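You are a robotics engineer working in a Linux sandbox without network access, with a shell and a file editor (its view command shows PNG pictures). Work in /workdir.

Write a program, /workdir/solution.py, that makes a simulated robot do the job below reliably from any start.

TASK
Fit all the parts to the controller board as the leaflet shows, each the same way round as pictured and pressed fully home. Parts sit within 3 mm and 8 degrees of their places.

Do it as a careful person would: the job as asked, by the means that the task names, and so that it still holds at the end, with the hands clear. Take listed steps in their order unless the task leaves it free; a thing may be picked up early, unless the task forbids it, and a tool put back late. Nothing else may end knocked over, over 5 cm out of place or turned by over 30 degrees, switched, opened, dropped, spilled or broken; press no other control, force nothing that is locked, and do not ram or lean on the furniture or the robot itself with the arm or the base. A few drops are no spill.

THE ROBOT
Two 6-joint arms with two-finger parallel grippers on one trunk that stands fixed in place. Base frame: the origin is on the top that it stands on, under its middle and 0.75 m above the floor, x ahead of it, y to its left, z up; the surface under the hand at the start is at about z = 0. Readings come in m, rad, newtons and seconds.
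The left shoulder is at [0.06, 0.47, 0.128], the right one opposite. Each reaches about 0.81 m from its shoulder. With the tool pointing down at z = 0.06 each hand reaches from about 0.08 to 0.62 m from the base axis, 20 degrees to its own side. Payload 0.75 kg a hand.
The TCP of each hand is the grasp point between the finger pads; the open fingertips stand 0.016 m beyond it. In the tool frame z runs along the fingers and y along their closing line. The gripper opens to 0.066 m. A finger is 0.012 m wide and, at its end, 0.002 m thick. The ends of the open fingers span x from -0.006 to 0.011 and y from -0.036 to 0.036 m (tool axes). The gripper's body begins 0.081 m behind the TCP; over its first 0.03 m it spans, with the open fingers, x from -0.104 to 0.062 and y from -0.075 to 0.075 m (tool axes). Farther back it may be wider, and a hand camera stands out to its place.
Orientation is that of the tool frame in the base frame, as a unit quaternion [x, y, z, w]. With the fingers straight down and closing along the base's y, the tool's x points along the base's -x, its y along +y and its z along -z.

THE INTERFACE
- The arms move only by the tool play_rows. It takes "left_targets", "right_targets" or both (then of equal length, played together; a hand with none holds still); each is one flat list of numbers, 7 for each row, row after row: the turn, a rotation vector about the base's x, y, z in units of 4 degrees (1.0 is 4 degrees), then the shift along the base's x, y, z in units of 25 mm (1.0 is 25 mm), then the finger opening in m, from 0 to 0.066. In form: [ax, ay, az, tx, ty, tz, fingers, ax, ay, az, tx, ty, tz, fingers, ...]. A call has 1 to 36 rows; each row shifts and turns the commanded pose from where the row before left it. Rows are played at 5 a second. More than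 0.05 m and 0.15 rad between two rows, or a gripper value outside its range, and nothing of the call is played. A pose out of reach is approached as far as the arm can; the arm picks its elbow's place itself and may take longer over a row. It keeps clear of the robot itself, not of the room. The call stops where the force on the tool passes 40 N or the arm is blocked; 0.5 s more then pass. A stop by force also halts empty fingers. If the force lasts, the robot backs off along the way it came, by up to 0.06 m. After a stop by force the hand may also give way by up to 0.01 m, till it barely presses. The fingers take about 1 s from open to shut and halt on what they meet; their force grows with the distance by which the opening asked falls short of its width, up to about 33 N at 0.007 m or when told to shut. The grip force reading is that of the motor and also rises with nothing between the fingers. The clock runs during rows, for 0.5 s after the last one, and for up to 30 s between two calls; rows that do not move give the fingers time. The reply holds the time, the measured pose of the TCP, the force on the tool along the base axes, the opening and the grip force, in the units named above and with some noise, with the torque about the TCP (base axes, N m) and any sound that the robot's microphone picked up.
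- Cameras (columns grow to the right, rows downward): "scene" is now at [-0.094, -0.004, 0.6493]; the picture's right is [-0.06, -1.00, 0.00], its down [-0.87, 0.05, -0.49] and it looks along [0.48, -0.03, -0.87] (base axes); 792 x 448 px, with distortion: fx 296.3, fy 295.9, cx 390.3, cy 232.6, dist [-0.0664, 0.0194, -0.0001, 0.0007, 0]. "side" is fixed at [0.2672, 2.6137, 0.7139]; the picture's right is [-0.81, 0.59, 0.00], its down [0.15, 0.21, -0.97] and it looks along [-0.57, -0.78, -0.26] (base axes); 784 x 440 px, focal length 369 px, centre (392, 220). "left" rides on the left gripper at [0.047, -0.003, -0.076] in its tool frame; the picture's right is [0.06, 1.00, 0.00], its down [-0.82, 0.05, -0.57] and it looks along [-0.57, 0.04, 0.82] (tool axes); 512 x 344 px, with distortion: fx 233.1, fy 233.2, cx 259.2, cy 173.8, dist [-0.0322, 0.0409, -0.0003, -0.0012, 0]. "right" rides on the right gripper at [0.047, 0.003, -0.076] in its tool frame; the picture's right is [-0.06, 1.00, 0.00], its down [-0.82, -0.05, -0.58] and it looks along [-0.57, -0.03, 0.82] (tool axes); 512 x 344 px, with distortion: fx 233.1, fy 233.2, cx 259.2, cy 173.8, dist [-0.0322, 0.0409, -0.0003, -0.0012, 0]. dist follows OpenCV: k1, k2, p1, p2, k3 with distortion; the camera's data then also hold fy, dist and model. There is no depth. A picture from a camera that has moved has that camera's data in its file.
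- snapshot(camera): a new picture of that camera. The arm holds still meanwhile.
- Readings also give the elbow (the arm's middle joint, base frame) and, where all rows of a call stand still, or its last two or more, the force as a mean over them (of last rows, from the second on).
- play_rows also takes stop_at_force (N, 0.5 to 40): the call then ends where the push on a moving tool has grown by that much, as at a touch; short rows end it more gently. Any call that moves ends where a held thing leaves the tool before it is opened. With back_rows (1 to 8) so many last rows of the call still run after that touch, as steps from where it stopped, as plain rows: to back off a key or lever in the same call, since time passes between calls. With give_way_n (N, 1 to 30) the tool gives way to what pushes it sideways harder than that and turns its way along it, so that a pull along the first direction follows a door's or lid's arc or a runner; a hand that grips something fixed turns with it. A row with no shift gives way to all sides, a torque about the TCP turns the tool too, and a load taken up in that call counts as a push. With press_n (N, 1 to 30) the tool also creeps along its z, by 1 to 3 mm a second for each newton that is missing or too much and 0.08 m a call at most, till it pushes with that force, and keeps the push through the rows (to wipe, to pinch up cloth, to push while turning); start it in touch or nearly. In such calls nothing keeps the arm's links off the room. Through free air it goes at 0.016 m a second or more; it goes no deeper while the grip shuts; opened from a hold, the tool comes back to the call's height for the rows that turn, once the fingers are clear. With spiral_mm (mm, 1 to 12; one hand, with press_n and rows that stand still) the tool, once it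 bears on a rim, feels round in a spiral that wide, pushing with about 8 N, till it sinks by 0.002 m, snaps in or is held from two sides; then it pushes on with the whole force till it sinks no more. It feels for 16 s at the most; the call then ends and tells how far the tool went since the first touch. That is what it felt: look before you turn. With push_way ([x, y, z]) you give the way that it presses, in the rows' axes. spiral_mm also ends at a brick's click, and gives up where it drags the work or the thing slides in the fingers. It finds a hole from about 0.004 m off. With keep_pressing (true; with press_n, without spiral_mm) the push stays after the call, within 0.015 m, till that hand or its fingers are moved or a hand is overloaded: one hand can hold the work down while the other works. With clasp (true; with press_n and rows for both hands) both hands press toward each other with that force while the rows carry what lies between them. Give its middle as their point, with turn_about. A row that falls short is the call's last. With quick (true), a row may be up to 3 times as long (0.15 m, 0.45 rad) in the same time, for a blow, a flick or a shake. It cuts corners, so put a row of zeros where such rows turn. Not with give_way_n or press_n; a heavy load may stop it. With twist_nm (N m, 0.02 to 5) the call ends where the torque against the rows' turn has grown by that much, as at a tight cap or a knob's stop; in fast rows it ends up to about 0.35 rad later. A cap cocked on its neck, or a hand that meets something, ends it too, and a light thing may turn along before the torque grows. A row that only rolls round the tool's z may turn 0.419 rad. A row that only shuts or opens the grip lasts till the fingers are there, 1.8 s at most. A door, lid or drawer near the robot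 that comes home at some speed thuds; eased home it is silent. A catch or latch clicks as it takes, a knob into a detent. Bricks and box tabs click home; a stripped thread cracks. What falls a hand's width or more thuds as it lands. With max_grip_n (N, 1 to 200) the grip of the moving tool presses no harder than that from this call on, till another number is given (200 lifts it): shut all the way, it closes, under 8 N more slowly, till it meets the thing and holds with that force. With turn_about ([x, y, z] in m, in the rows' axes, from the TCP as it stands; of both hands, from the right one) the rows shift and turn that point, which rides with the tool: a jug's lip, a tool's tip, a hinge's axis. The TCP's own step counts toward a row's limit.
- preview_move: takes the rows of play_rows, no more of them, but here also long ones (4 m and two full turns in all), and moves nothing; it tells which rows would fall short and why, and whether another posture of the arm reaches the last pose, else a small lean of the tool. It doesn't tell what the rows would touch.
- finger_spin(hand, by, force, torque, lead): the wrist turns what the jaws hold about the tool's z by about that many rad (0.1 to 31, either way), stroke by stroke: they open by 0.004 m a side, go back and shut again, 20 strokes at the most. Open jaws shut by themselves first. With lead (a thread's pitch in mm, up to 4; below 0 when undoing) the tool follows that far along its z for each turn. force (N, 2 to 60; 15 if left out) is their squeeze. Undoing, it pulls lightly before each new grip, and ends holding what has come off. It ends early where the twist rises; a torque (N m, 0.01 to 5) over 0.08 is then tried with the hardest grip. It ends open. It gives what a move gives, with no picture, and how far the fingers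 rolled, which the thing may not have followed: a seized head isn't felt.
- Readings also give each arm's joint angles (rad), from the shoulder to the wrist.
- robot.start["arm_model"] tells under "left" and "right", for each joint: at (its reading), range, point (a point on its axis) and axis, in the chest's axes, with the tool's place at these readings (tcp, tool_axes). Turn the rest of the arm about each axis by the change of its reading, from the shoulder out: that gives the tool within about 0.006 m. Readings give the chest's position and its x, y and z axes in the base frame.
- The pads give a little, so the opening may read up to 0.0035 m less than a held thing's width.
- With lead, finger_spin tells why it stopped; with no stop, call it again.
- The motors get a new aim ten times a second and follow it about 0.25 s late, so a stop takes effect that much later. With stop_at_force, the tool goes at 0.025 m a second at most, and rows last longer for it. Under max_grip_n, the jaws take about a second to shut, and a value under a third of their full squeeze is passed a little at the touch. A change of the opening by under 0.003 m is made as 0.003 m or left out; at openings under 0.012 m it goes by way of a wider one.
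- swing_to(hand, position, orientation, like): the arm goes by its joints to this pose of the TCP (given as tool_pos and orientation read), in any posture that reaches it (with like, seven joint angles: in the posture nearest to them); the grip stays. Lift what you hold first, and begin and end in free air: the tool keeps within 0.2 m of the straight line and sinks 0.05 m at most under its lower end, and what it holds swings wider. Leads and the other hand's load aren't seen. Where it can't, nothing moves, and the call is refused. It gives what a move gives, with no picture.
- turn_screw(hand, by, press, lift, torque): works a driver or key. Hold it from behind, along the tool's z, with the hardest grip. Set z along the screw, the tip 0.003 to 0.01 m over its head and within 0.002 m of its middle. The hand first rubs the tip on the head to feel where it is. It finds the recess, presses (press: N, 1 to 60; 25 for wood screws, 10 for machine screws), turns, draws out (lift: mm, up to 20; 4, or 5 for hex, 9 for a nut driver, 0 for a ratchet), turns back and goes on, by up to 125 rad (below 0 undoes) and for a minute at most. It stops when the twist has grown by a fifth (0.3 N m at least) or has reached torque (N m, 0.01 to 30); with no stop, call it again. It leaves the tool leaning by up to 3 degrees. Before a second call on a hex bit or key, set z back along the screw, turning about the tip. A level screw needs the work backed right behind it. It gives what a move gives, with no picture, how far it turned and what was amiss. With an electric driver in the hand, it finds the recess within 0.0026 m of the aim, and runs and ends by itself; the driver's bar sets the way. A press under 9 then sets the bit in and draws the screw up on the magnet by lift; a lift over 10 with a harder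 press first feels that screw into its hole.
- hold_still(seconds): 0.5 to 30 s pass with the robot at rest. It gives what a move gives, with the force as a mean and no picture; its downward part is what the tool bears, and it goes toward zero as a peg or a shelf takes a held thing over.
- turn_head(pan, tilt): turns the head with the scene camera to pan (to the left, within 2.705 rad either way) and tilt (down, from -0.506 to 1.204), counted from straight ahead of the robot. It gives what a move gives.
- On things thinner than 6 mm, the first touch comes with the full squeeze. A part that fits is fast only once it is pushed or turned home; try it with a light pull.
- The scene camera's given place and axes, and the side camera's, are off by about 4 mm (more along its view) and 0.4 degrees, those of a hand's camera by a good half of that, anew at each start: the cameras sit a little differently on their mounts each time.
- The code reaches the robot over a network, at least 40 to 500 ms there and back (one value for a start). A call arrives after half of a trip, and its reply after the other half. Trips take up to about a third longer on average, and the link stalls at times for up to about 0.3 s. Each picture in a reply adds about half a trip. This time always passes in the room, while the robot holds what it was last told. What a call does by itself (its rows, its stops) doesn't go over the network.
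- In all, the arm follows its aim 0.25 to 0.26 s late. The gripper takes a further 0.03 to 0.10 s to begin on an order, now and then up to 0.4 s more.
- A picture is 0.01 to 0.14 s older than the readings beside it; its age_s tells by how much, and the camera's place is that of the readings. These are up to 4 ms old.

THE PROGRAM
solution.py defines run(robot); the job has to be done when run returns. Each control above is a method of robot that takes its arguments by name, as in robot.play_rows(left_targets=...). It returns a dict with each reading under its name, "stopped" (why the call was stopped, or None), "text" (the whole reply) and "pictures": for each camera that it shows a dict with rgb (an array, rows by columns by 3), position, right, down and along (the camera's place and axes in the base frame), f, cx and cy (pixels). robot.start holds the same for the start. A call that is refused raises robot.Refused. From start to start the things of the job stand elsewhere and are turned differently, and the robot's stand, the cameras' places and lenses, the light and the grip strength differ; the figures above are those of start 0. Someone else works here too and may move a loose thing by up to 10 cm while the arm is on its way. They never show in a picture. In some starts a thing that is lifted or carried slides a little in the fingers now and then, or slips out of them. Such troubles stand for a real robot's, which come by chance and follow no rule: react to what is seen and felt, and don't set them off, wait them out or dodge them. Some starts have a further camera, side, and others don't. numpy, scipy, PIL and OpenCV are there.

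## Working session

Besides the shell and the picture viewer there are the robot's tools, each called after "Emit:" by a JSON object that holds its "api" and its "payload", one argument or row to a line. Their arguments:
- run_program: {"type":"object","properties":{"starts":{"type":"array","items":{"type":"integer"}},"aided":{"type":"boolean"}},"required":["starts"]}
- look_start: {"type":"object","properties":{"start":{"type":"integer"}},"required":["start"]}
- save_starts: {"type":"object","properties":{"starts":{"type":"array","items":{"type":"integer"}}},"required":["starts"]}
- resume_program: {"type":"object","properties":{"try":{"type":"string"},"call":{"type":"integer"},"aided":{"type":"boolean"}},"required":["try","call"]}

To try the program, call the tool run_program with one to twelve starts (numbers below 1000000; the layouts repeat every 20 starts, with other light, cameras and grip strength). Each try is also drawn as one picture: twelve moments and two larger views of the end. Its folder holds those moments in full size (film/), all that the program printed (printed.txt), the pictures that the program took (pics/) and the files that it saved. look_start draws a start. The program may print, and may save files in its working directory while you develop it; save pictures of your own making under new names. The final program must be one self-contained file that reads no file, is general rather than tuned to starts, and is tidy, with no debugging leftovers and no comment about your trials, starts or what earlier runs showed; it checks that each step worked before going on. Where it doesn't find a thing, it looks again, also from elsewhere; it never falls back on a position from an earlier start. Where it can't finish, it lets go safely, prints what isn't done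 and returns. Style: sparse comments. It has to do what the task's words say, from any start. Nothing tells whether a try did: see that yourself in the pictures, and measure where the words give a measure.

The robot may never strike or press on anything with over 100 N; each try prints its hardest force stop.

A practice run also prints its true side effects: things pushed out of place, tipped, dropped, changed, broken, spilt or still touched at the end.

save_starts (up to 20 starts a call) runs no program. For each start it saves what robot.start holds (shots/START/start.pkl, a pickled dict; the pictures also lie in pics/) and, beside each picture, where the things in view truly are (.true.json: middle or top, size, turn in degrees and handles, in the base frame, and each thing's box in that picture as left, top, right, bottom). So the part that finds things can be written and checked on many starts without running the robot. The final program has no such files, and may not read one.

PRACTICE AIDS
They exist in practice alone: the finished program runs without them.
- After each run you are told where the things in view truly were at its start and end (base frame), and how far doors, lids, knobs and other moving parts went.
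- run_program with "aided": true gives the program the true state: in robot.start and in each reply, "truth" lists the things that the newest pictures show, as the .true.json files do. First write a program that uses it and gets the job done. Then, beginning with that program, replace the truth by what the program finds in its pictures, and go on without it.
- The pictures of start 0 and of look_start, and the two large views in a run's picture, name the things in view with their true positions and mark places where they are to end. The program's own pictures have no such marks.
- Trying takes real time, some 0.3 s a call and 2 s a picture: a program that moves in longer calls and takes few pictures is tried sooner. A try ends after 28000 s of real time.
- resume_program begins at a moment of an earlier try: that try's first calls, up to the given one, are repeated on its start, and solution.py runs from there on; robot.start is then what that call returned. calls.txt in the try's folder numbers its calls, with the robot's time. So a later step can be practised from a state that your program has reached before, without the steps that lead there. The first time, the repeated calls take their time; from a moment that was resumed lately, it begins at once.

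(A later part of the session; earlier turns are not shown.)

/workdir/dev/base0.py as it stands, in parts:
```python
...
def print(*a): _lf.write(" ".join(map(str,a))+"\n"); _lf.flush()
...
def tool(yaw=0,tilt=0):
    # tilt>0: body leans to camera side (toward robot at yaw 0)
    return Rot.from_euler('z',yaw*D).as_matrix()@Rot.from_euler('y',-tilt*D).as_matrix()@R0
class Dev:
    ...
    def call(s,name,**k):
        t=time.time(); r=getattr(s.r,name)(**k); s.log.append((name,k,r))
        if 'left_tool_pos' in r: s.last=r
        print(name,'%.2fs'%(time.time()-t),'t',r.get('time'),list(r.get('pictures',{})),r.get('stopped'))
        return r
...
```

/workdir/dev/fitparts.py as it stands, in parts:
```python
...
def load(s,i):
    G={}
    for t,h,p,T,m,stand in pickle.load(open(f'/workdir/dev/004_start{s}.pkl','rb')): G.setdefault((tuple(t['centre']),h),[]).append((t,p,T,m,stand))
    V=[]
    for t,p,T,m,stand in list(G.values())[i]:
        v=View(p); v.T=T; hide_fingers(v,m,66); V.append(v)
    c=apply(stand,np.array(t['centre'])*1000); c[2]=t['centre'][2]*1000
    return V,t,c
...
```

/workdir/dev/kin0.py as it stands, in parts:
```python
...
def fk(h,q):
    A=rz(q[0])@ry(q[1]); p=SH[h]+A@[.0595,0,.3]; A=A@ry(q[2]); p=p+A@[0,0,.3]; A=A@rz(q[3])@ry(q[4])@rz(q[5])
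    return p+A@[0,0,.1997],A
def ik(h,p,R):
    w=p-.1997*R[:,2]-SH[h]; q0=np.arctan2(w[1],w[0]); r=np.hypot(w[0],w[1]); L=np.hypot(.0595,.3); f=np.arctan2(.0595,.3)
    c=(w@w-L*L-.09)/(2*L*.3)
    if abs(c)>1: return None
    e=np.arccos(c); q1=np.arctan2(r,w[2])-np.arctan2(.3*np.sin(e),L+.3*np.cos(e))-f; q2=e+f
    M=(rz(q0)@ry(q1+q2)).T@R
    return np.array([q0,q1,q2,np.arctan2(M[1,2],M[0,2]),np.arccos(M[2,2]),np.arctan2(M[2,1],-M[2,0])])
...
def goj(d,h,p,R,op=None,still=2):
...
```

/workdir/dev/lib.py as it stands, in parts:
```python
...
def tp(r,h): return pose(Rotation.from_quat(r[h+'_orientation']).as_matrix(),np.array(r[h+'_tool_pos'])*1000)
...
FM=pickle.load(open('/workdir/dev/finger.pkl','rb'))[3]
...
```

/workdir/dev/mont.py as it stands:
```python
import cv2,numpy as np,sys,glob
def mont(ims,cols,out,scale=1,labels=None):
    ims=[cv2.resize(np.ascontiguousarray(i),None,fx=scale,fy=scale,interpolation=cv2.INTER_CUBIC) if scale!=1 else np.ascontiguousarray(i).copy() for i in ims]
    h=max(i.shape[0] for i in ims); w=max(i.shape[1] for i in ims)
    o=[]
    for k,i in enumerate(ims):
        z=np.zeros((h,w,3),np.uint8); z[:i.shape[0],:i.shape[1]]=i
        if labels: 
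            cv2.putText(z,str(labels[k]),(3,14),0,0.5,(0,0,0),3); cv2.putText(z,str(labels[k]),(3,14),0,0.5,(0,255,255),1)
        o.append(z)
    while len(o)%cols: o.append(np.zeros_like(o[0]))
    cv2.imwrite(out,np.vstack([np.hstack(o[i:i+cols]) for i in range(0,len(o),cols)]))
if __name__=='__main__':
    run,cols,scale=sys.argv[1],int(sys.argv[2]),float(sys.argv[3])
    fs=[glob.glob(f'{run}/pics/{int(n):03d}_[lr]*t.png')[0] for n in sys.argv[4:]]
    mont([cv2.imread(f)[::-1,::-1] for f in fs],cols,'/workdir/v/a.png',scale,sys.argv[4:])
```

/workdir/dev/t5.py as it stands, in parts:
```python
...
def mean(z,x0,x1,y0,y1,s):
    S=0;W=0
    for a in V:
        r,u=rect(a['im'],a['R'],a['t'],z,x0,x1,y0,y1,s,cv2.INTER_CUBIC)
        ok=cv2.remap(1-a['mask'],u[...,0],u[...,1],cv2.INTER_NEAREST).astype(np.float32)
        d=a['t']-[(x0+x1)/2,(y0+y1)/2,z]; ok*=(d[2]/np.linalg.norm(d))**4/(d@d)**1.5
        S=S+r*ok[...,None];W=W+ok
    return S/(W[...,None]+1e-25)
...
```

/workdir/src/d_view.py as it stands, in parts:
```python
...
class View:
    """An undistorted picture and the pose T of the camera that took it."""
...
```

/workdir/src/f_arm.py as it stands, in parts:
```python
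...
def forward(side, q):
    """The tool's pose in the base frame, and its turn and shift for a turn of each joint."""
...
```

View /workdir/v/a.png

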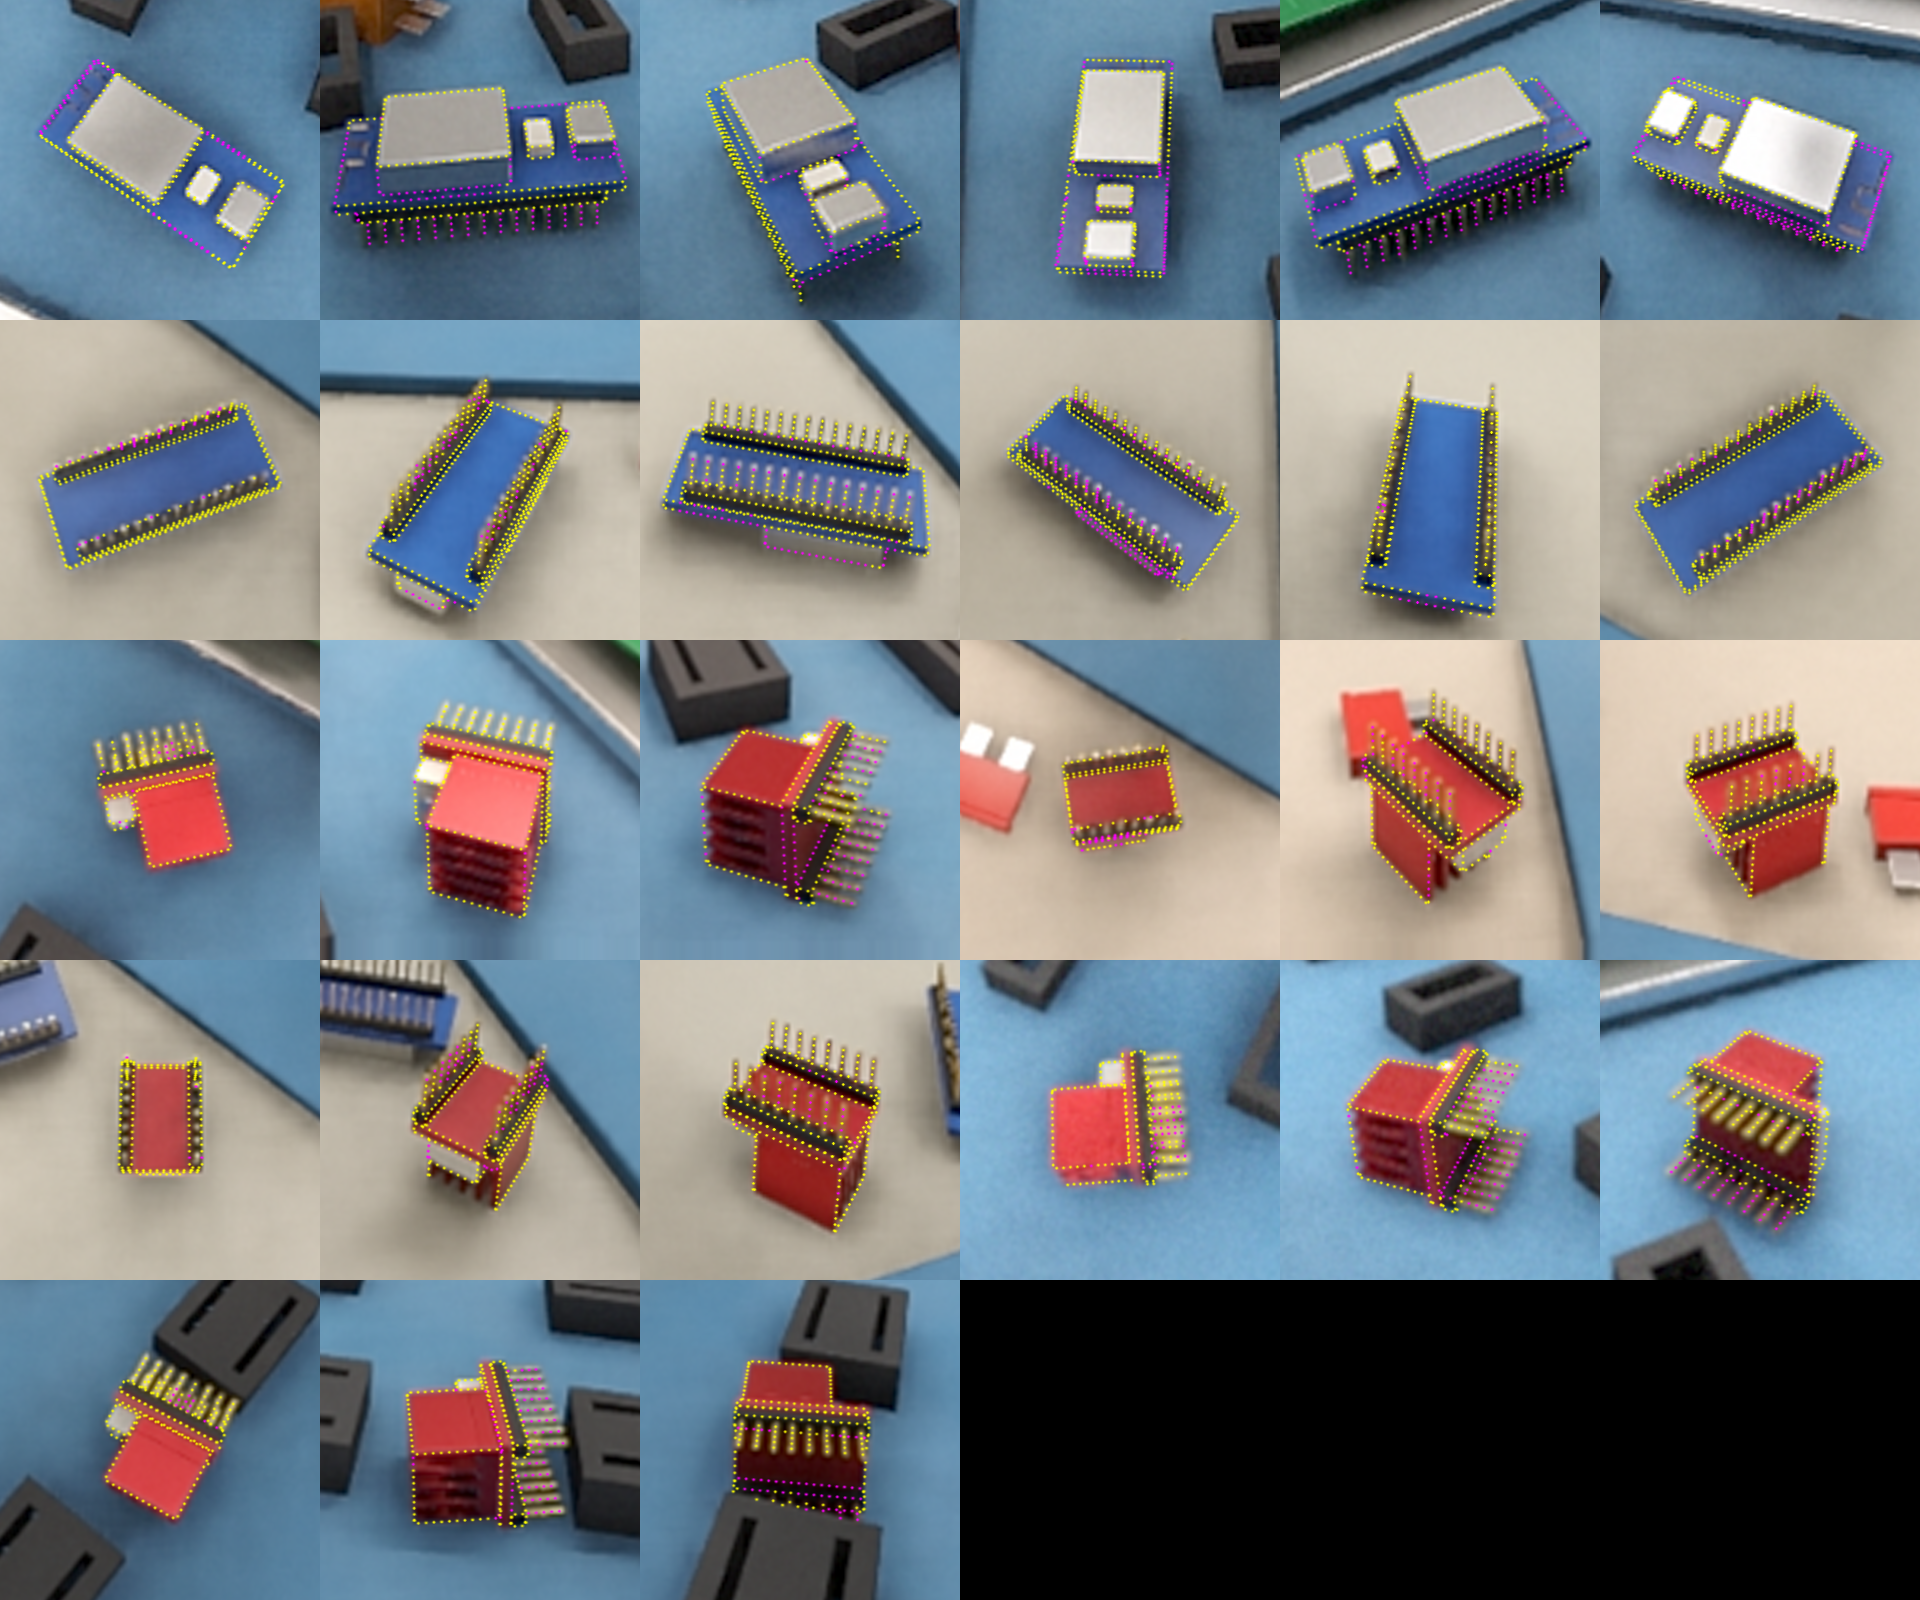

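```bash
cd /workdir; export OMP_NUM_THREADS=1; time python3 dev/fitparts.py relay red blue terminal power
```

```text
plug-in relay q 0.46 [-1.95 -0.93 -0.28]
plug-in relay q 0.45 [-1.6  -1.53 -0.19]
plug-in relay q 0.41 [ 2.45  4.99 -0.29]
res 0.17 {'bl': 19.85, 'bw': 15.41, 'bz': 23.85, 'px': 3.63, 'py': 4.02, 'pw': 4.87, 'pt': 0.8, 'pl': 8.16}
size [19.85 15.41 32.01]
 low 6.07 up [-0.  1.  0.]
 low 6.30 up [-0.    1.    0.01]
 low 6.19 up [ 0.  1. -0.]
blade fuse q 0.51 [-3.18 -1.63  0.14]
res 0.16 {'bl': 18.5, 'bw': 3.87, 'bz': 10.55, 'cl': 18.86, 'cw': 4.74, 'cz': 12.31, 'px': 4.62, 'pw': 5.08, 'pt': 0.7, 'pl': 6.6}
size [18.86  4.74 18.9 ]
 low 0.01 up [0.   1.   0.01]
blade fuse q 0.58 [-3.8  -2.14  0.06]
res 0.15 {'bl': 18.53, 'bw': 3.88, 'bz': 10.46, 'cl': 18.87, 'cw': 4.7, 'cz': 12.4, 'px': 4.6, 'pw': 5.31, 'pt': 0.7, 'pl': 6.51}
size [18.87  4.7  18.92]
 low -0.02 up [0.   1.   0.01]
terminal plug q 0.36 [-1.33  0.04 -0.7 ]
terminal plug q 0.44 [-1.4  -1.22 -0.37]
terminal plug q 0.16 [ 1.29  1.29 -0.37]
terminal plug q 0.39 [ 2.21  4.84 -0.36]
res 0.20 {'by': 0.12, 'bl': 21.08, 'bw': 13.43, 'bz': 13.92, 'pw': 19.12, 'pt': 5.04, 'pl': 7.39, 'pitch': 5.08, 'hy': -0.15, 'hl': 3.03, 'hw': 4.87, 'st': 0.4, 'sd': 3.0, 'sz': 9.5}
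size [21.08 13.83 21.35]
 low -0.30 up [-0.01  1.   -0.01]
 low 5.98 up [-0.    1.   -0.01]
 low 6.13 up [-0.01  1.   -0.01]
 low -0.30 up [0. 1. 0.]
power plug q 0.36 [-2.05 -1.54 -0.49]
res 0.18 {'by': -0.06, 'bl': 10.86, 'bw': 13.54, 'bz': 13.84, 'pw': 8.99, 'pt': 5.28, 'pl': 7.46, 'pitch': 5.08, 'hy': 0.4, 'hl': 2.9, 'hw': 4.07, 'st': 0.4, 'sd': 2.96, 'sz': 9.64}
size [10.86 13.94 21.35]
 low -0.16 up [-1.   -0.01  0.  ]
real	0m30.709s
user	0m27.845s
sys	0m3.931s
```

View /workdir/v/a.png

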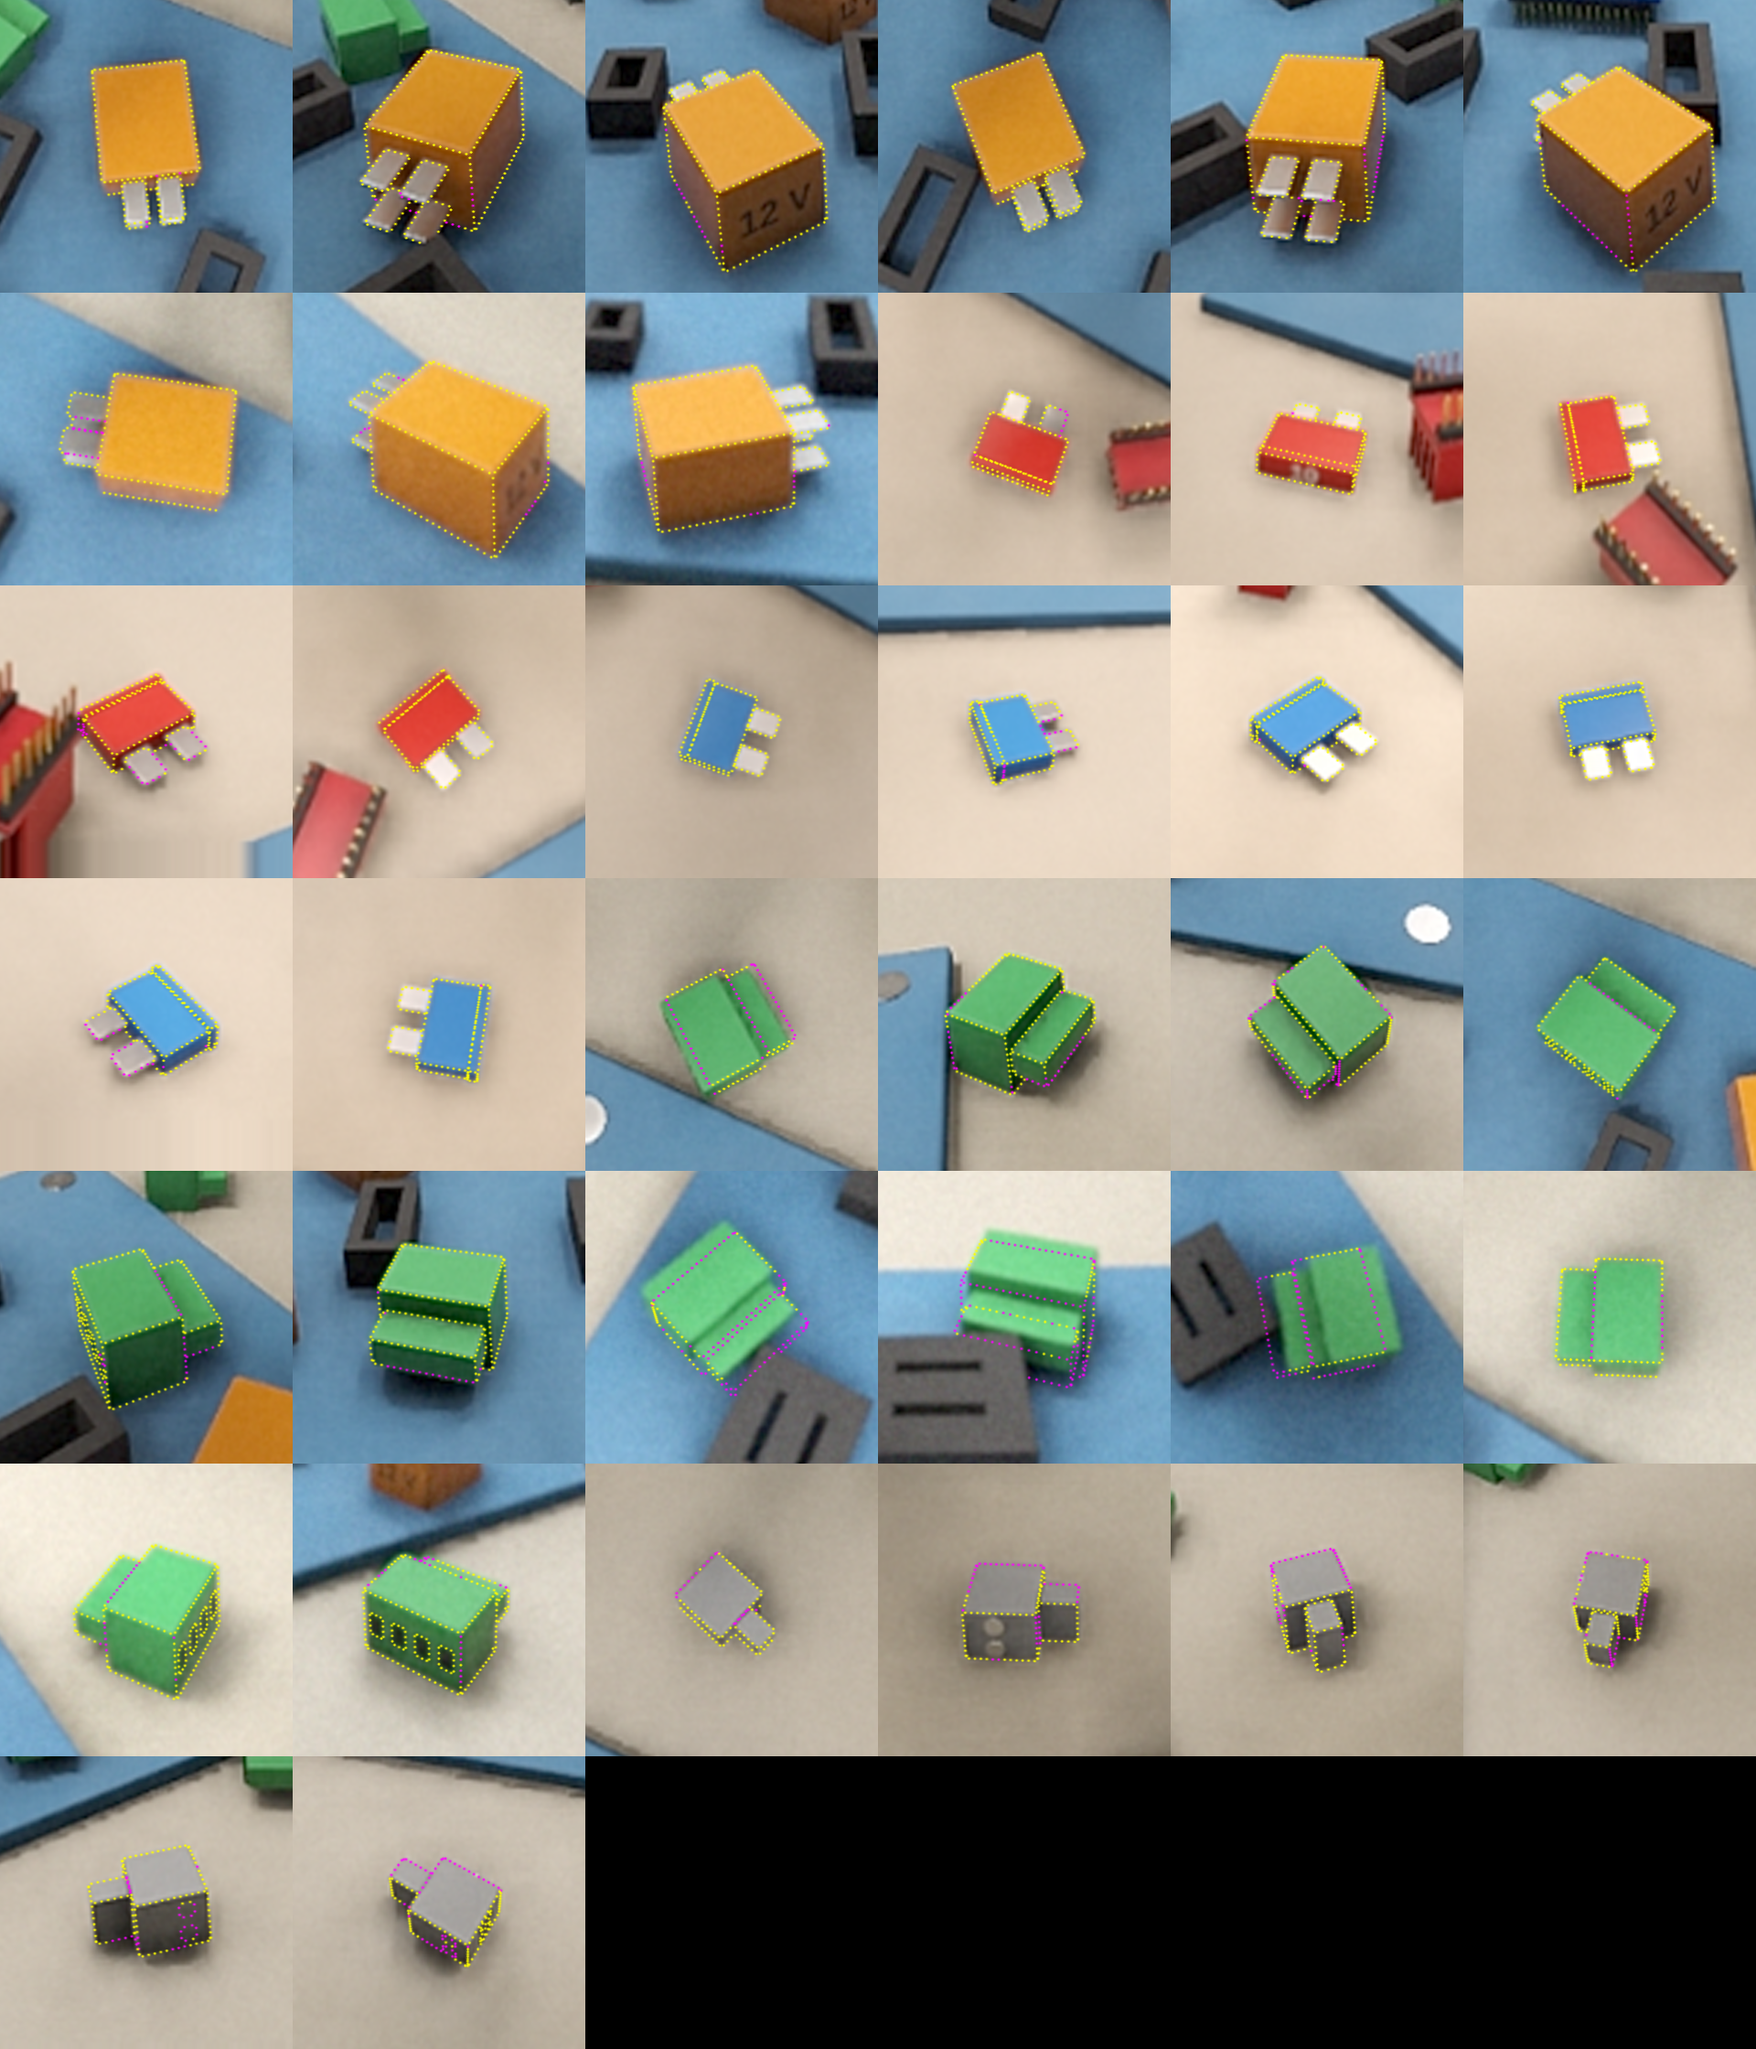

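```bash
cd /workdir; export OMP_NUM_THREADS=1; cat > dev/t14.py <<'E'
exec(open('/workdir/dev/lib.py').read())
def jq(r,h):
    a=r[h+'_joint angles']; s=1 if h=='right' else -1; return np.array([s*a[0],a[1],a[3],s*a[4],a[5],s*a[6]])
for run in('005_start6','006_start6'):
    L=pickle.load(open(f'runs/{run}/log.pkl','rb'))
    for h in('left','right'):
        g=np.array([gap(tp(r,h),forward(h,jq(r,h))[0]) for n,k,r in L if 'left_tool_pos' in r]); print(run,h,len(g),g.mean(0)*[1e3,1e3,1e3,1,1,1],g.std(0)*[1e3,1e3,1e3,1,1,1])
for s in range(8):
    st=pickle.load(open(f'shots/{s}/start.pkl','rb'))
    for h in('left','right'):
        T=forward(h,jq(st,h))[0]; print(s,h,gap(tp(st,h),T)*[1e3,1e3,1e3,1,1,1],gap(View(st['pictures'][h]).read@inv(FM[h]),T)*[1e3,1e3,1e3,1,1,1])
print(st['text'][:1500]); print(st['arm_model']['left'])
E
python3 dev/t14.py
```

```text
Traceback (most recent call last):
  File "/workdir/dev/t14.py", line 5, in <module>
    L=pickle.load(open(f'runs/{run}/log.pkl','rb'))
                  ~~~~^^^^^^^^^^^^^^^^^^^^^^^^^^^^
FileNotFoundError: [Errno 2] No such file or directory: 'runs/005_start6/log.pkl'
```

```bash
cd /workdir; export OMP_NUM_THREADS=1; sed -i "s/for run in('005_start6','006_start6')/for run in('006_start6',)/" dev/t14.py; python3 dev/t14.py
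```

```text
006_start6 left 166 [-0.14 -1.19  0.34  0.15  0.01  0.08] [1.02 1.08 0.92 0.23 0.21 0.27]
006_start6 right 166 [-0.15 -0.94 -1.17  0.08  0.01  0.09] [1.14 1.39 1.16 0.2  0.24 0.28]
0 left [-0.04 -1.61 -1.01  0.01 -0.03 -0.38] [-0.31 -1.38 -0.8  -0.56 -1.53 -0.24]
0 right [ 0.84 -0.31  1.   -0.11  0.37 -0.07] [-0.28 -0.89 -0.66  0.73 -0.81 -0.21]
1 left [ 0.1  -1.79 -1.01  0.08  0.02 -0.16] [ 0.71 -1.71  0.16  0.81 -0.47 -0.21]
1 right [-0.5   0.13 -0.09  0.13 -0.1   0.04] [ 1.3  -0.21  0.45  0.56  0.6  -0.02]
2 left [ 1.86  0.51  0.99  0.36  0.07 -0.46] [ 0.84 -0.33  0.16 -0.99  0.21 -0.25]
2 right [ 0.2   0.46  1.    0.36  0.37 -0.22] [ 0.09 -0.03 -0.23  0.39 -0.81 -0.48]
3 left [-1.35 -0.16 -1.   -0.15 -0.08  0.01] [-0.51 -1.78  0.28 -0.59 -1.36 -0.07]
3 right [ 0.43 -0.3  -2.    0.63 -0.27  0.18] [ 1.2  -0.53 -0.99  1.35 -0.53  0.02]
4 left [ 0.23 -3.32  0.97  0.31  0.11  0.76] [-2.36 -1.37  0.01  1.01  0.58  0.93]
4 right [ 0.59 -1.36 -2.46  0.24 -0.48  0.2 ] [-1.35 -0.75 -2.54 -0.25  0.06  0.2 ]
5 left [-1.52 -1.66 -0.   -0.04  0.14  0.53] [-0.59 -1.95  0.6   0.08  0.6   0.41]
5 right [ 0.78  1.56  1.3  -0.12  0.22 -0.33] [ 0.77  0.17  0.55 -0.51  0.57 -0.26]
6 left [-0.41 -0.85  2.64 -0.03  0.35  0.05] [ 0.38 -1.5   0.02  0.41  0.49 -0.07]
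6 right [ 2.39 -1.93  0.46  0.01  0.45  0.28] [ 1.83 -2.8  -1.74 -0.23  0.79  0.35]
7 left [ 0.67 -1.97  0.53 -0.17  0.12  0.27] [-0.07  0.88 -0.54 -1.19  0.97 -0.01]
7 right [-1.22 -1.19 -1.41  0.39 -0.22 -0.31] [-0.31  1.79 -2.76 -0.58 -0.78 -0.62]
time: 0.0
left_tool_pos: [0.3294, 0.1247, 0.2614]
left_orientation: [0.002, 1.0, 0.007, -0.003]
left_force: [0.0, -0.2, 0.3]
left_ft_torque: [0.01, 0.0, 0.04]
left_opening: 0.0659
left_grasp_force: 0.1
left_joint angles: [0.909, 0.311, 0.0, 1.04, -0.002, 1.806, 0.904]
left_elbow: [0.1509, 0.3531, 0.3961]
right_tool_pos: [0.323, -0.1407, 0.2658]
right_orientation: [-0.003, 1.0, -0.006, -0.005]
right_force: [-0.7, 0.2, -1.1]
right_ft_torque: [0.06, -0.01, 0.04]
right_opening: 0.0659
right_grasp_force: 0.1
right_joint angles: [0.897, 0.246, 0.0, 1.119, 0.002, 1.792, 0.89]
right_elbow: [0.142, -0.3682, 0.4041]
chest position: [-0.0, 0.0, 0.1281]
chest axes: [[1.0, 0.0004, 0.0], [-0.0004, 1.0, 0.0], [0.0, 0.0, 1.0]]
{'at': [0.90879, 0.31032, 0.0, 1.04057, -0.00192, 1.80607, 0.90426], 'range': [[-3.05433, 3.05433], [-1.81514, 1.22173], [0.0, 0.0], [0.03491, 3.10669], [-3.05433, 3.05433], [-1.8326, 2.19911], [-3.05433, 3.05433]], 'point': [[0.06, 0.47, -0.048], [0.06, 0.47, 0.0], [0.06, 0.47, 0.0], [0.1512, 0.353, 0.2675], [0.2711, 0.1991, 0.3112], [0.3311, 0.1221, 0.333], [0.3303, 0.1235, 0.2283]], 'axis': [[0.0, 0.0, -1.0], [0.7888, 0.6146, 0.0], [0.0, 0.0, 0.0], [0.7888, 0.6146, 0.0], [-0.5998, 0.7698, -0.2182], [0.7886, 0.615, 0.0018], [0.0079, -0.0132, 0.9999]], 'slides': [False, False, False, False, False, False, False], 'tcp': [0.3296, 0.1247, 0.1333], 'tool_axes': [[-1.0, 0.0034, 0.0072], [0.0035, 0.9999, 0.0131], [-0.0071, 0.0132, -0.9999]]}
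```

```bash
cd /workdir; cat > dev/exp_ident.py <<'E'
def run(robot):
    d=Dev(robot); out=[]; rng=np.random.default_rng(1); H=('left','right')
    for poses in [dict(left=([.33,.02,.09],tool(0,0)),right=([.25,-.3,.09],tool(0,0))),dict(left=([.22,.3,.09],tool(-20,45)),right=([.33,-.03,.1],tool(180,-42)))]:
        for h in H: goj(d,h,np.array(poses[h][0]),poses[h][1])
        d.call('hold_still',seconds=3)
        qc={h:ik(h,*d.cmd[h]) for h in H}; q0=dict(qc); seq=[(None,d.last)]
        for i in range(70):
            n=rng.choice([1,1,2,4]); path={}; tg={}
            for h in H:
                step=rng.choice([0,.003,.006,.012,.025],6)*rng.choice([-1,1],6)*(rng.random()>.15); step*=np.where(np.abs(qc[h]+step-q0[h])>.05,-1,1)
                Q=[qc[h]]+[qc[h]+step]*n; path[h]=Q; qc[h]=Q[-1]; P=[fk(h,q) for q in Q]
                tg[h+'_targets']=[float(x) for a,b in zip(P,P[1:]) for x in list(Rot.from_matrix(b[1]@a[1].T).as_rotvec()/(4*D))+list((b[0]-a[0])/.025)+[.066]]
            r=d.call('play_rows',**tg); seq.append((path,r))
        for h in H: d.cmd[h]=fk(h,qc[h])
        out.append(seq)
    pickle.dump(out,open('out.pkl','wb'))
E
cat dev/base0.py dev/kin0.py dev/exp_ident.py > solution.py
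```

```text
(no output)
```

Emit:
{"api": "run_program", "payload": {
  "starts": [5,7],
  "aided": true
}}

```text
start 5: the program ran to its end; ended at 169 s after 146 calls; force stops 0; side effects: none; picture: runs/008_start5/film.png
truly, at the start (base frame, m): processor module middle [0.309, -0.203, 0.014], turned -10.0 degrees; driver module middle [0.419, -0.112, 0.014], turned -68.0 degrees; driver module middle [0.334, 0.059, 0.014], turned -135.0 degrees; driver module middle [0.351, 0.24, 0.012], turned 42.0 degrees; plug-in relay middle [0.303, -0.322, 0.014], turned 30.0 degrees; plug-in relay middle [0.32, -0.262, 0.014], turned 45.0 degrees; blade fuse middle [0.379, 0.249, 0.002], turned -168.0 degrees; blade fuse middle [0.298, 0.259, 0.002], turned 103.0 degrees; terminal plug middle [0.396, -0.375, 0.007], turned 142.0 degrees; terminal plug middle [0.348, -0.332, 0.013], turned 167.0 degrees; terminal plug middle [0.418, -0.235, 0.013], turned -101.0 degrees; power plug middle [0.342, -0.397, 0.006], turned 161.0 degrees; controller board middle [0.325, -0.07, 0.023], turned -90.0 degrees; controller kit board middle [0.325, -0.07, 0.008], turned -90.0 degrees; controller leaflet middle [0.617, -0.066, 0.133], turned -89.0 degrees; test lead middle [0.372, 0.438, 0.009]
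truly, at the end (base frame, m): processor module middle [0.309, -0.203, 0.014], turned -10.0 degrees; driver module middle [0.419, -0.112, 0.014], turned -68.0 degrees; driver module middle [0.334, 0.059, 0.014], turned -135.0 degrees; driver module middle [0.351, 0.24, 0.012], turned 42.0 degrees; blade fuse middle [0.379, 0.249, 0.002], turned -168.0 degrees; blade fuse middle [0.298, 0.259, 0.002], turned 103.0 degrees; terminal plug middle [0.418, -0.235, 0.013], turned -101.0 degrees; speed knob middle [0.224, -0.201, 0.014], turned -40.0 degrees; controller board middle [0.325, -0.07, 0.023], turned -90.0 degrees; controller kit board middle [0.325, -0.07, 0.008], turned -90.0 degrees; test lead middle [0.204, 0.437, 0.009]; test lead middle [0.288, 0.437, 0.009]; test lead middle [0.372, 0.438, 0.009]; test lead middle [0.456, 0.438, 0.009]; turntable kit board middle [0.365, -0.07, -0.207], turned -90.0 degrees; controller leaflet middle [0.617, -0.066, 0.133], turned -89.0 degrees

start 7: the program ran to its end; ended at 192 s after 146 calls; force stops 0; side effects: none; picture: runs/008_start7/film.png
truly, at the start (base frame, m): processor module middle [0.295, 0.253, 0.008], turned -120.0 degrees; driver module middle [0.251, 0.243, 0.012], turned -51.0 degrees; driver module middle [0.301, -0.212, 0.014], turned 121.0 degrees; driver module middle [0.276, 0.129, 0.014], turned -170.0 degrees; plug-in relay middle [0.419, -0.353, 0.014], turned 101.0 degrees; plug-in relay middle [0.31, -0.34, 0.014], turned -70.0 degrees; blade fuse middle [0.423, 0.029, 0.008], turned 168.0 degrees; blade fuse middle [0.383, 0.136, 0.008], turned 151.0 degrees; terminal plug middle [0.419, -0.113, 0.013], turned 28.0 degrees; terminal plug middle [0.409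, -0.256, 0.013], turned 70.0 degrees; terminal plug middle [0.281, -0.386, 0.007], turned -63.0 degrees; power plug middle [0.414, -0.195, 0.012], turned 75.0 degrees; controller board middle [0.325, -0.07, 0.023], turned -90.0 degrees; controller kit board middle [0.325, -0.07, 0.008], turned -90.0 degrees; controller leaflet middle [0.612, -0.095, 0.133], turned -87.0 degrees; test lead middle [0.288, 0.437, 0.009]
truly, at the end (base frame, m): processor module middle [0.295, 0.253, 0.008], turned -120.0 degrees; driver module middle [0.251, 0.243, 0.012], turned -51.0 degrees; driver module middle [0.276, 0.129, 0.014], turned -170.0 degrees; blade fuse middle [0.423, 0.029, 0.008], turned 168.0 degrees; blade fuse middle [0.383, 0.136, 0.008], turned 151.0 degrees; terminal plug middle [0.419, -0.113, 0.013], turned 28.0 degrees; terminal plug middle [0.409, -0.256, 0.013], turned 70.0 degrees; power plug middle [0.414, -0.195, 0.012], turned 75.0 degrees; controller board middle [0.325, -0.07, 0.023], turned -90.0 degrees; controller kit board middle [0.325, -0.07, 0.008], turned -90.0 degrees; test lead middle [0.204, 0.437, 0.009]; test lead middle [0.288, 0.437, 0.009]; test lead middle [0.372, 0.438, 0.009]; test lead middle [0.456, 0.438, 0.009]; controller leaflet middle [0.612, -0.095, 0.133], turned -87.0 degrees; lead board middle [0.456, 0.468, 0.003], turned 0.0 degrees
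```

```bash
cd /workdir; export OMP_NUM_THREADS=1; cat >> dev/lib.py <<'E'
def jq(r,h):
    a=r[h+'_joint angles']; s=1 if h=='right' else -1; return np.array([s*a[0],a[1],a[3],s*a[4],a[5],s*a[6]])
def fineq(r,h):
    q0=jq(r,h); T,J=forward(h,q0); W=np.array([1/.001]*3+[10]*3)**2
    return q0+np.linalg.solve((J.T*W)@J+np.eye(6)/.0006**2,(J.T*W)@gap(tp(r,h),T))
def torque(r,h,q):
    J=forward(h,q)[1]; return -(J[:3].T@np.array(r[h+'_ft_torque'])+J[3:].T@np.array(r[h+'_force'])/1000)
E
cat > dev/t15.py <<'E'
exec(open('/workdir/dev/lib.py').read())
import matplotlib; matplotlib.use('Agg'); import matplotlib.pyplot as plt
fig,ax=plt.subplots(4,6,figsize=(20,12)); 
run=sys.argv[1]; O=pickle.load(open(f'runs/{run}/out.pkl','rb')); row=0
for seq in O:
    for h in('left','right'):
        q=np.array([fineq(r,h) for p,r in seq[1:]]); qc=np.array([p[h][-1] for p,r in seq[1:]]); tau=np.array([torque(r,h,x) for (p,r),x in zip(seq[1:],q)]); e=(qc-q)*1000
        for j in range(6):
            ax[row,j].scatter(e[:,j],tau[:,j],c=np.arange(len(e)),s=12); k=np.polyfit(tau[:,j],e[:,j],1); ax[row,j].set_title(f'{h} q{j} {k[0]:.1f} mrad/Nm, off {k[1]:.1f}')
        row+=1
plt.tight_layout(); plt.savefig('v/a.png',dpi=80)
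E
python3 dev/t15.py 008_start5
```

```text
Traceback (most recent call last):
  File "/workdir/dev/t15.py", line 2, in <module>
    import matplotlib; matplotlib.use('Agg'); import matplotlib.pyplot as plt
    ^^^^^^^^^^^^^^^^^
ModuleNotFoundError: No module named 'matplotlib'
```

```bash
cd /workdir; export OMP_NUM_THREADS=1; cat >> dev/lib.py <<'E'
def plot(x,ys,title='',size=(300,240),line=False):
    W,H=size; im=np.full((H,W,3),255,np.uint8); x=np.asarray(x,float); ys=np.atleast_2d(np.asarray(ys,float))
    x0,x1,y0,y1=x.min(),x.max()+1e-9,ys.min(),ys.max()+1e-9
    X=lambda a:35+(a-x0)/(x1-x0)*(W-42); Y=lambda a:H-18-(a-y0)/(y1-y0)*(H-38)
    if y0<0<y1: cv2.line(im,(35,int(Y(0))),(W,int(Y(0))),(200,200,200))
    if x0<0<x1: cv2.line(im,(int(X(0)),18),(int(X(0)),H-18),(200,200,200))
    for y,c in zip(ys,[(200,0,0),(0,0,220),(0,150,0),(0,140,200),(150,0,150),(0,0,0)]):
        P=np.c_[X(x),Y(y)].astype(int)
        for i,p in enumerate(P): cv2.circle(im,tuple(p),2,c if line or len(ys)>1 else (255-i*255//len(P),0,i*255//len(P)),-1)
        if line: cv2.polylines(im,[P.astype(np.int32)],False,c,1,cv2.LINE_AA)
    for t,p in[(title,(35,12)),('%.3g'%y1,(0,28)),('%.3g'%y0,(0,H-20)),('%.3g'%x0,(35,H-4)),('%.3g'%x1,(W-40,H-4))]: cv2.putText(im,t,p,0,.4,(0,0,0),1,cv2.LINE_AA)
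    return im
E
cat > dev/t15.py <<'E'
exec(open('/workdir/dev/lib.py').read())
run=sys.argv[1]; O=pickle.load(open(f'runs/{run}/out.pkl','rb')); ims=[]
for seq in O:
    for h in('left','right'):
        q=np.array([fineq(r,h) for p,r in seq[1:]]); qc=np.array([p[h][-1] for p,r in seq[1:]]); tau=np.array([torque(r,h,x) for (p,r),x in zip(seq[1:],q)]); e=(qc-q)*1000
        for j in range(6):
            k=np.polyfit(tau[:,j],e[:,j],1); ims.append(plot(e[:,j],tau[:,j],f'{h} q{j} {k[0]:.1f} mrad/Nm, off {k[1]:.1f}'))
mont(ims,6,'v/a.png')
E
python3 dev/t15.py 008_start5
```

```text
(no output)
```

View /workdir/v/a.png

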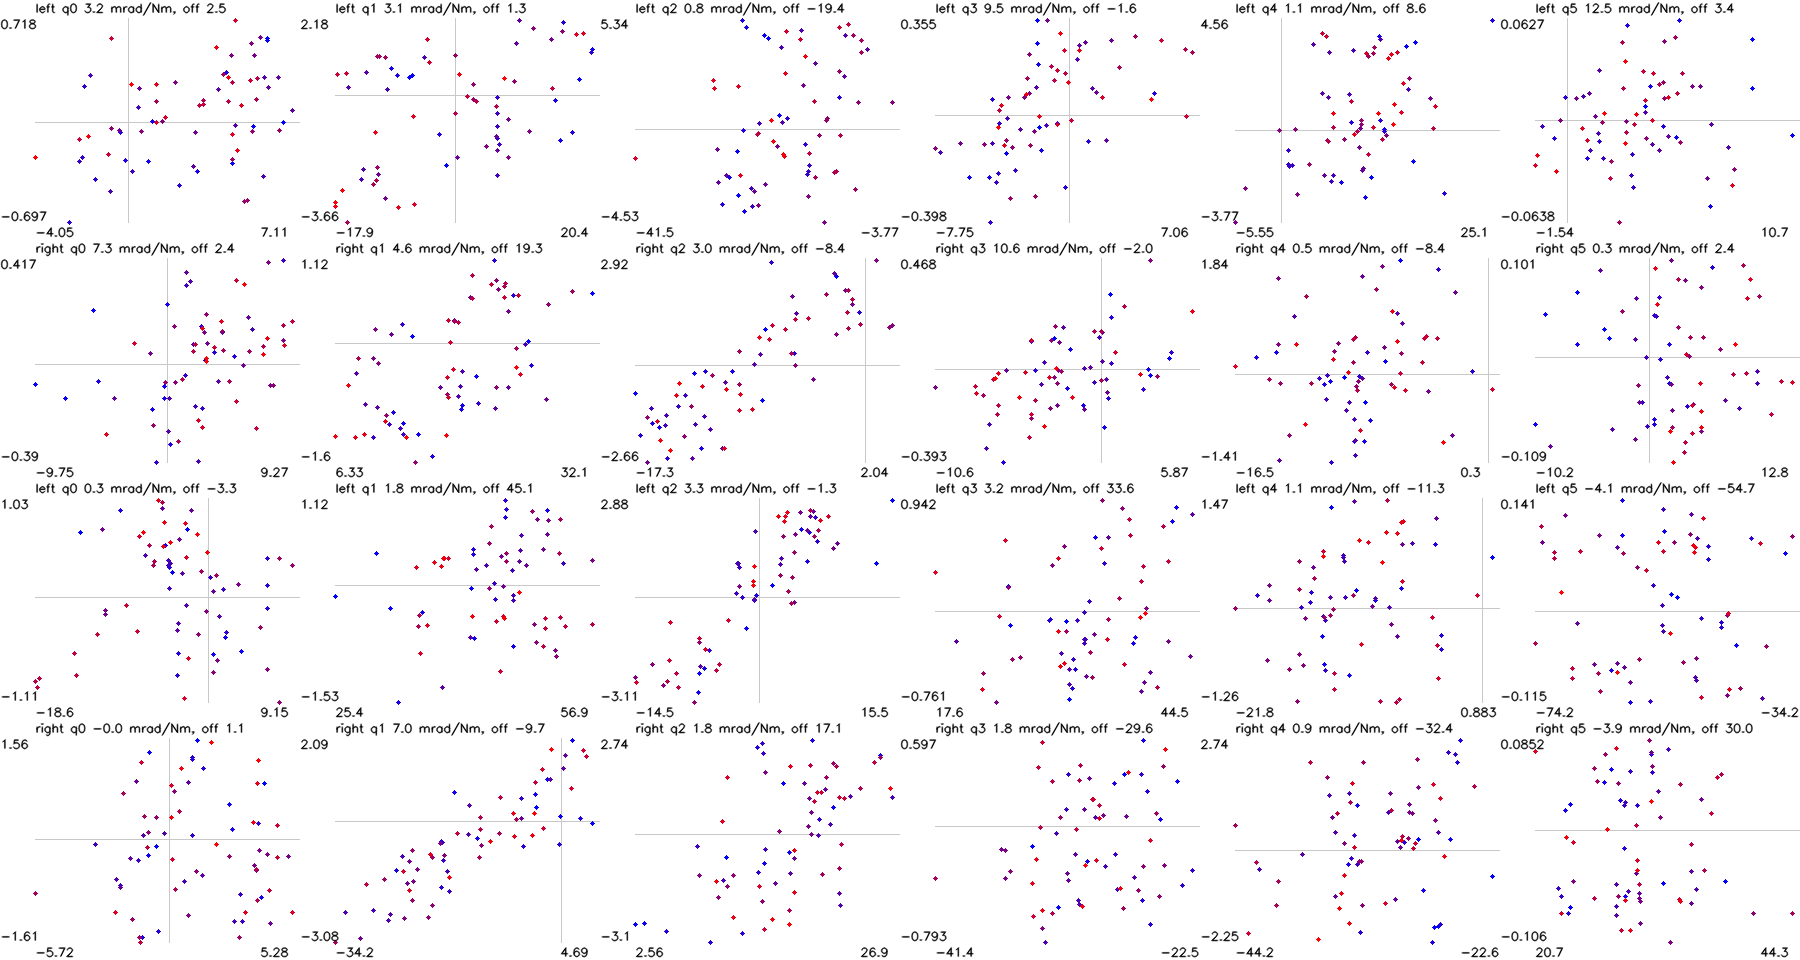

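```bash
cd /workdir; export OMP_NUM_THREADS=1; cat > dev/t15.py <<'E'
exec(open('/workdir/dev/lib.py').read())
run=sys.argv[1]; O=pickle.load(open(f'runs/{run}/out.pkl','rb')); ims=[]
seq=O[0]
for j in range(6):
    for h in('left','right'):
        q=np.array([fineq(r,h) for p,r in seq[1:]]); qc=np.array([p[h][-1] for p,r in seq[1:]]); e=(qc-q).mean(0)
        ims.append(plot(np.arange(len(q)),[(qc[:,j]-e[j]-q[0,j])*1000,(q[:,j]-q[0,j])*1000],f'{h} q{j} blue cmd, red read',(950,230),True))
mont(ims,2,'v/a.png')
print([round(b[1]['time']-a[1]['time'],2) for a,b in zip(seq,seq[1:])][:20],[len(p['left'])-1 for p,r in seq[1:]][:20])
E
python3 dev/t15.py 008_start5
```

```text
[0.8, 1.5, 0.9, 1.0, 1.5, 0.8, 1.0, 1.1, 0.8, 0.9, 0.9, 0.8, 0.9, 0.8, 1.1, 0.8, 0.9, 0.8, 1.5, 0.9] [1, 4, 1, 2, 4, 1, 1, 2, 1, 1, 1, 1, 1, 1, 2, 1, 1, 1, 4, 1]
```

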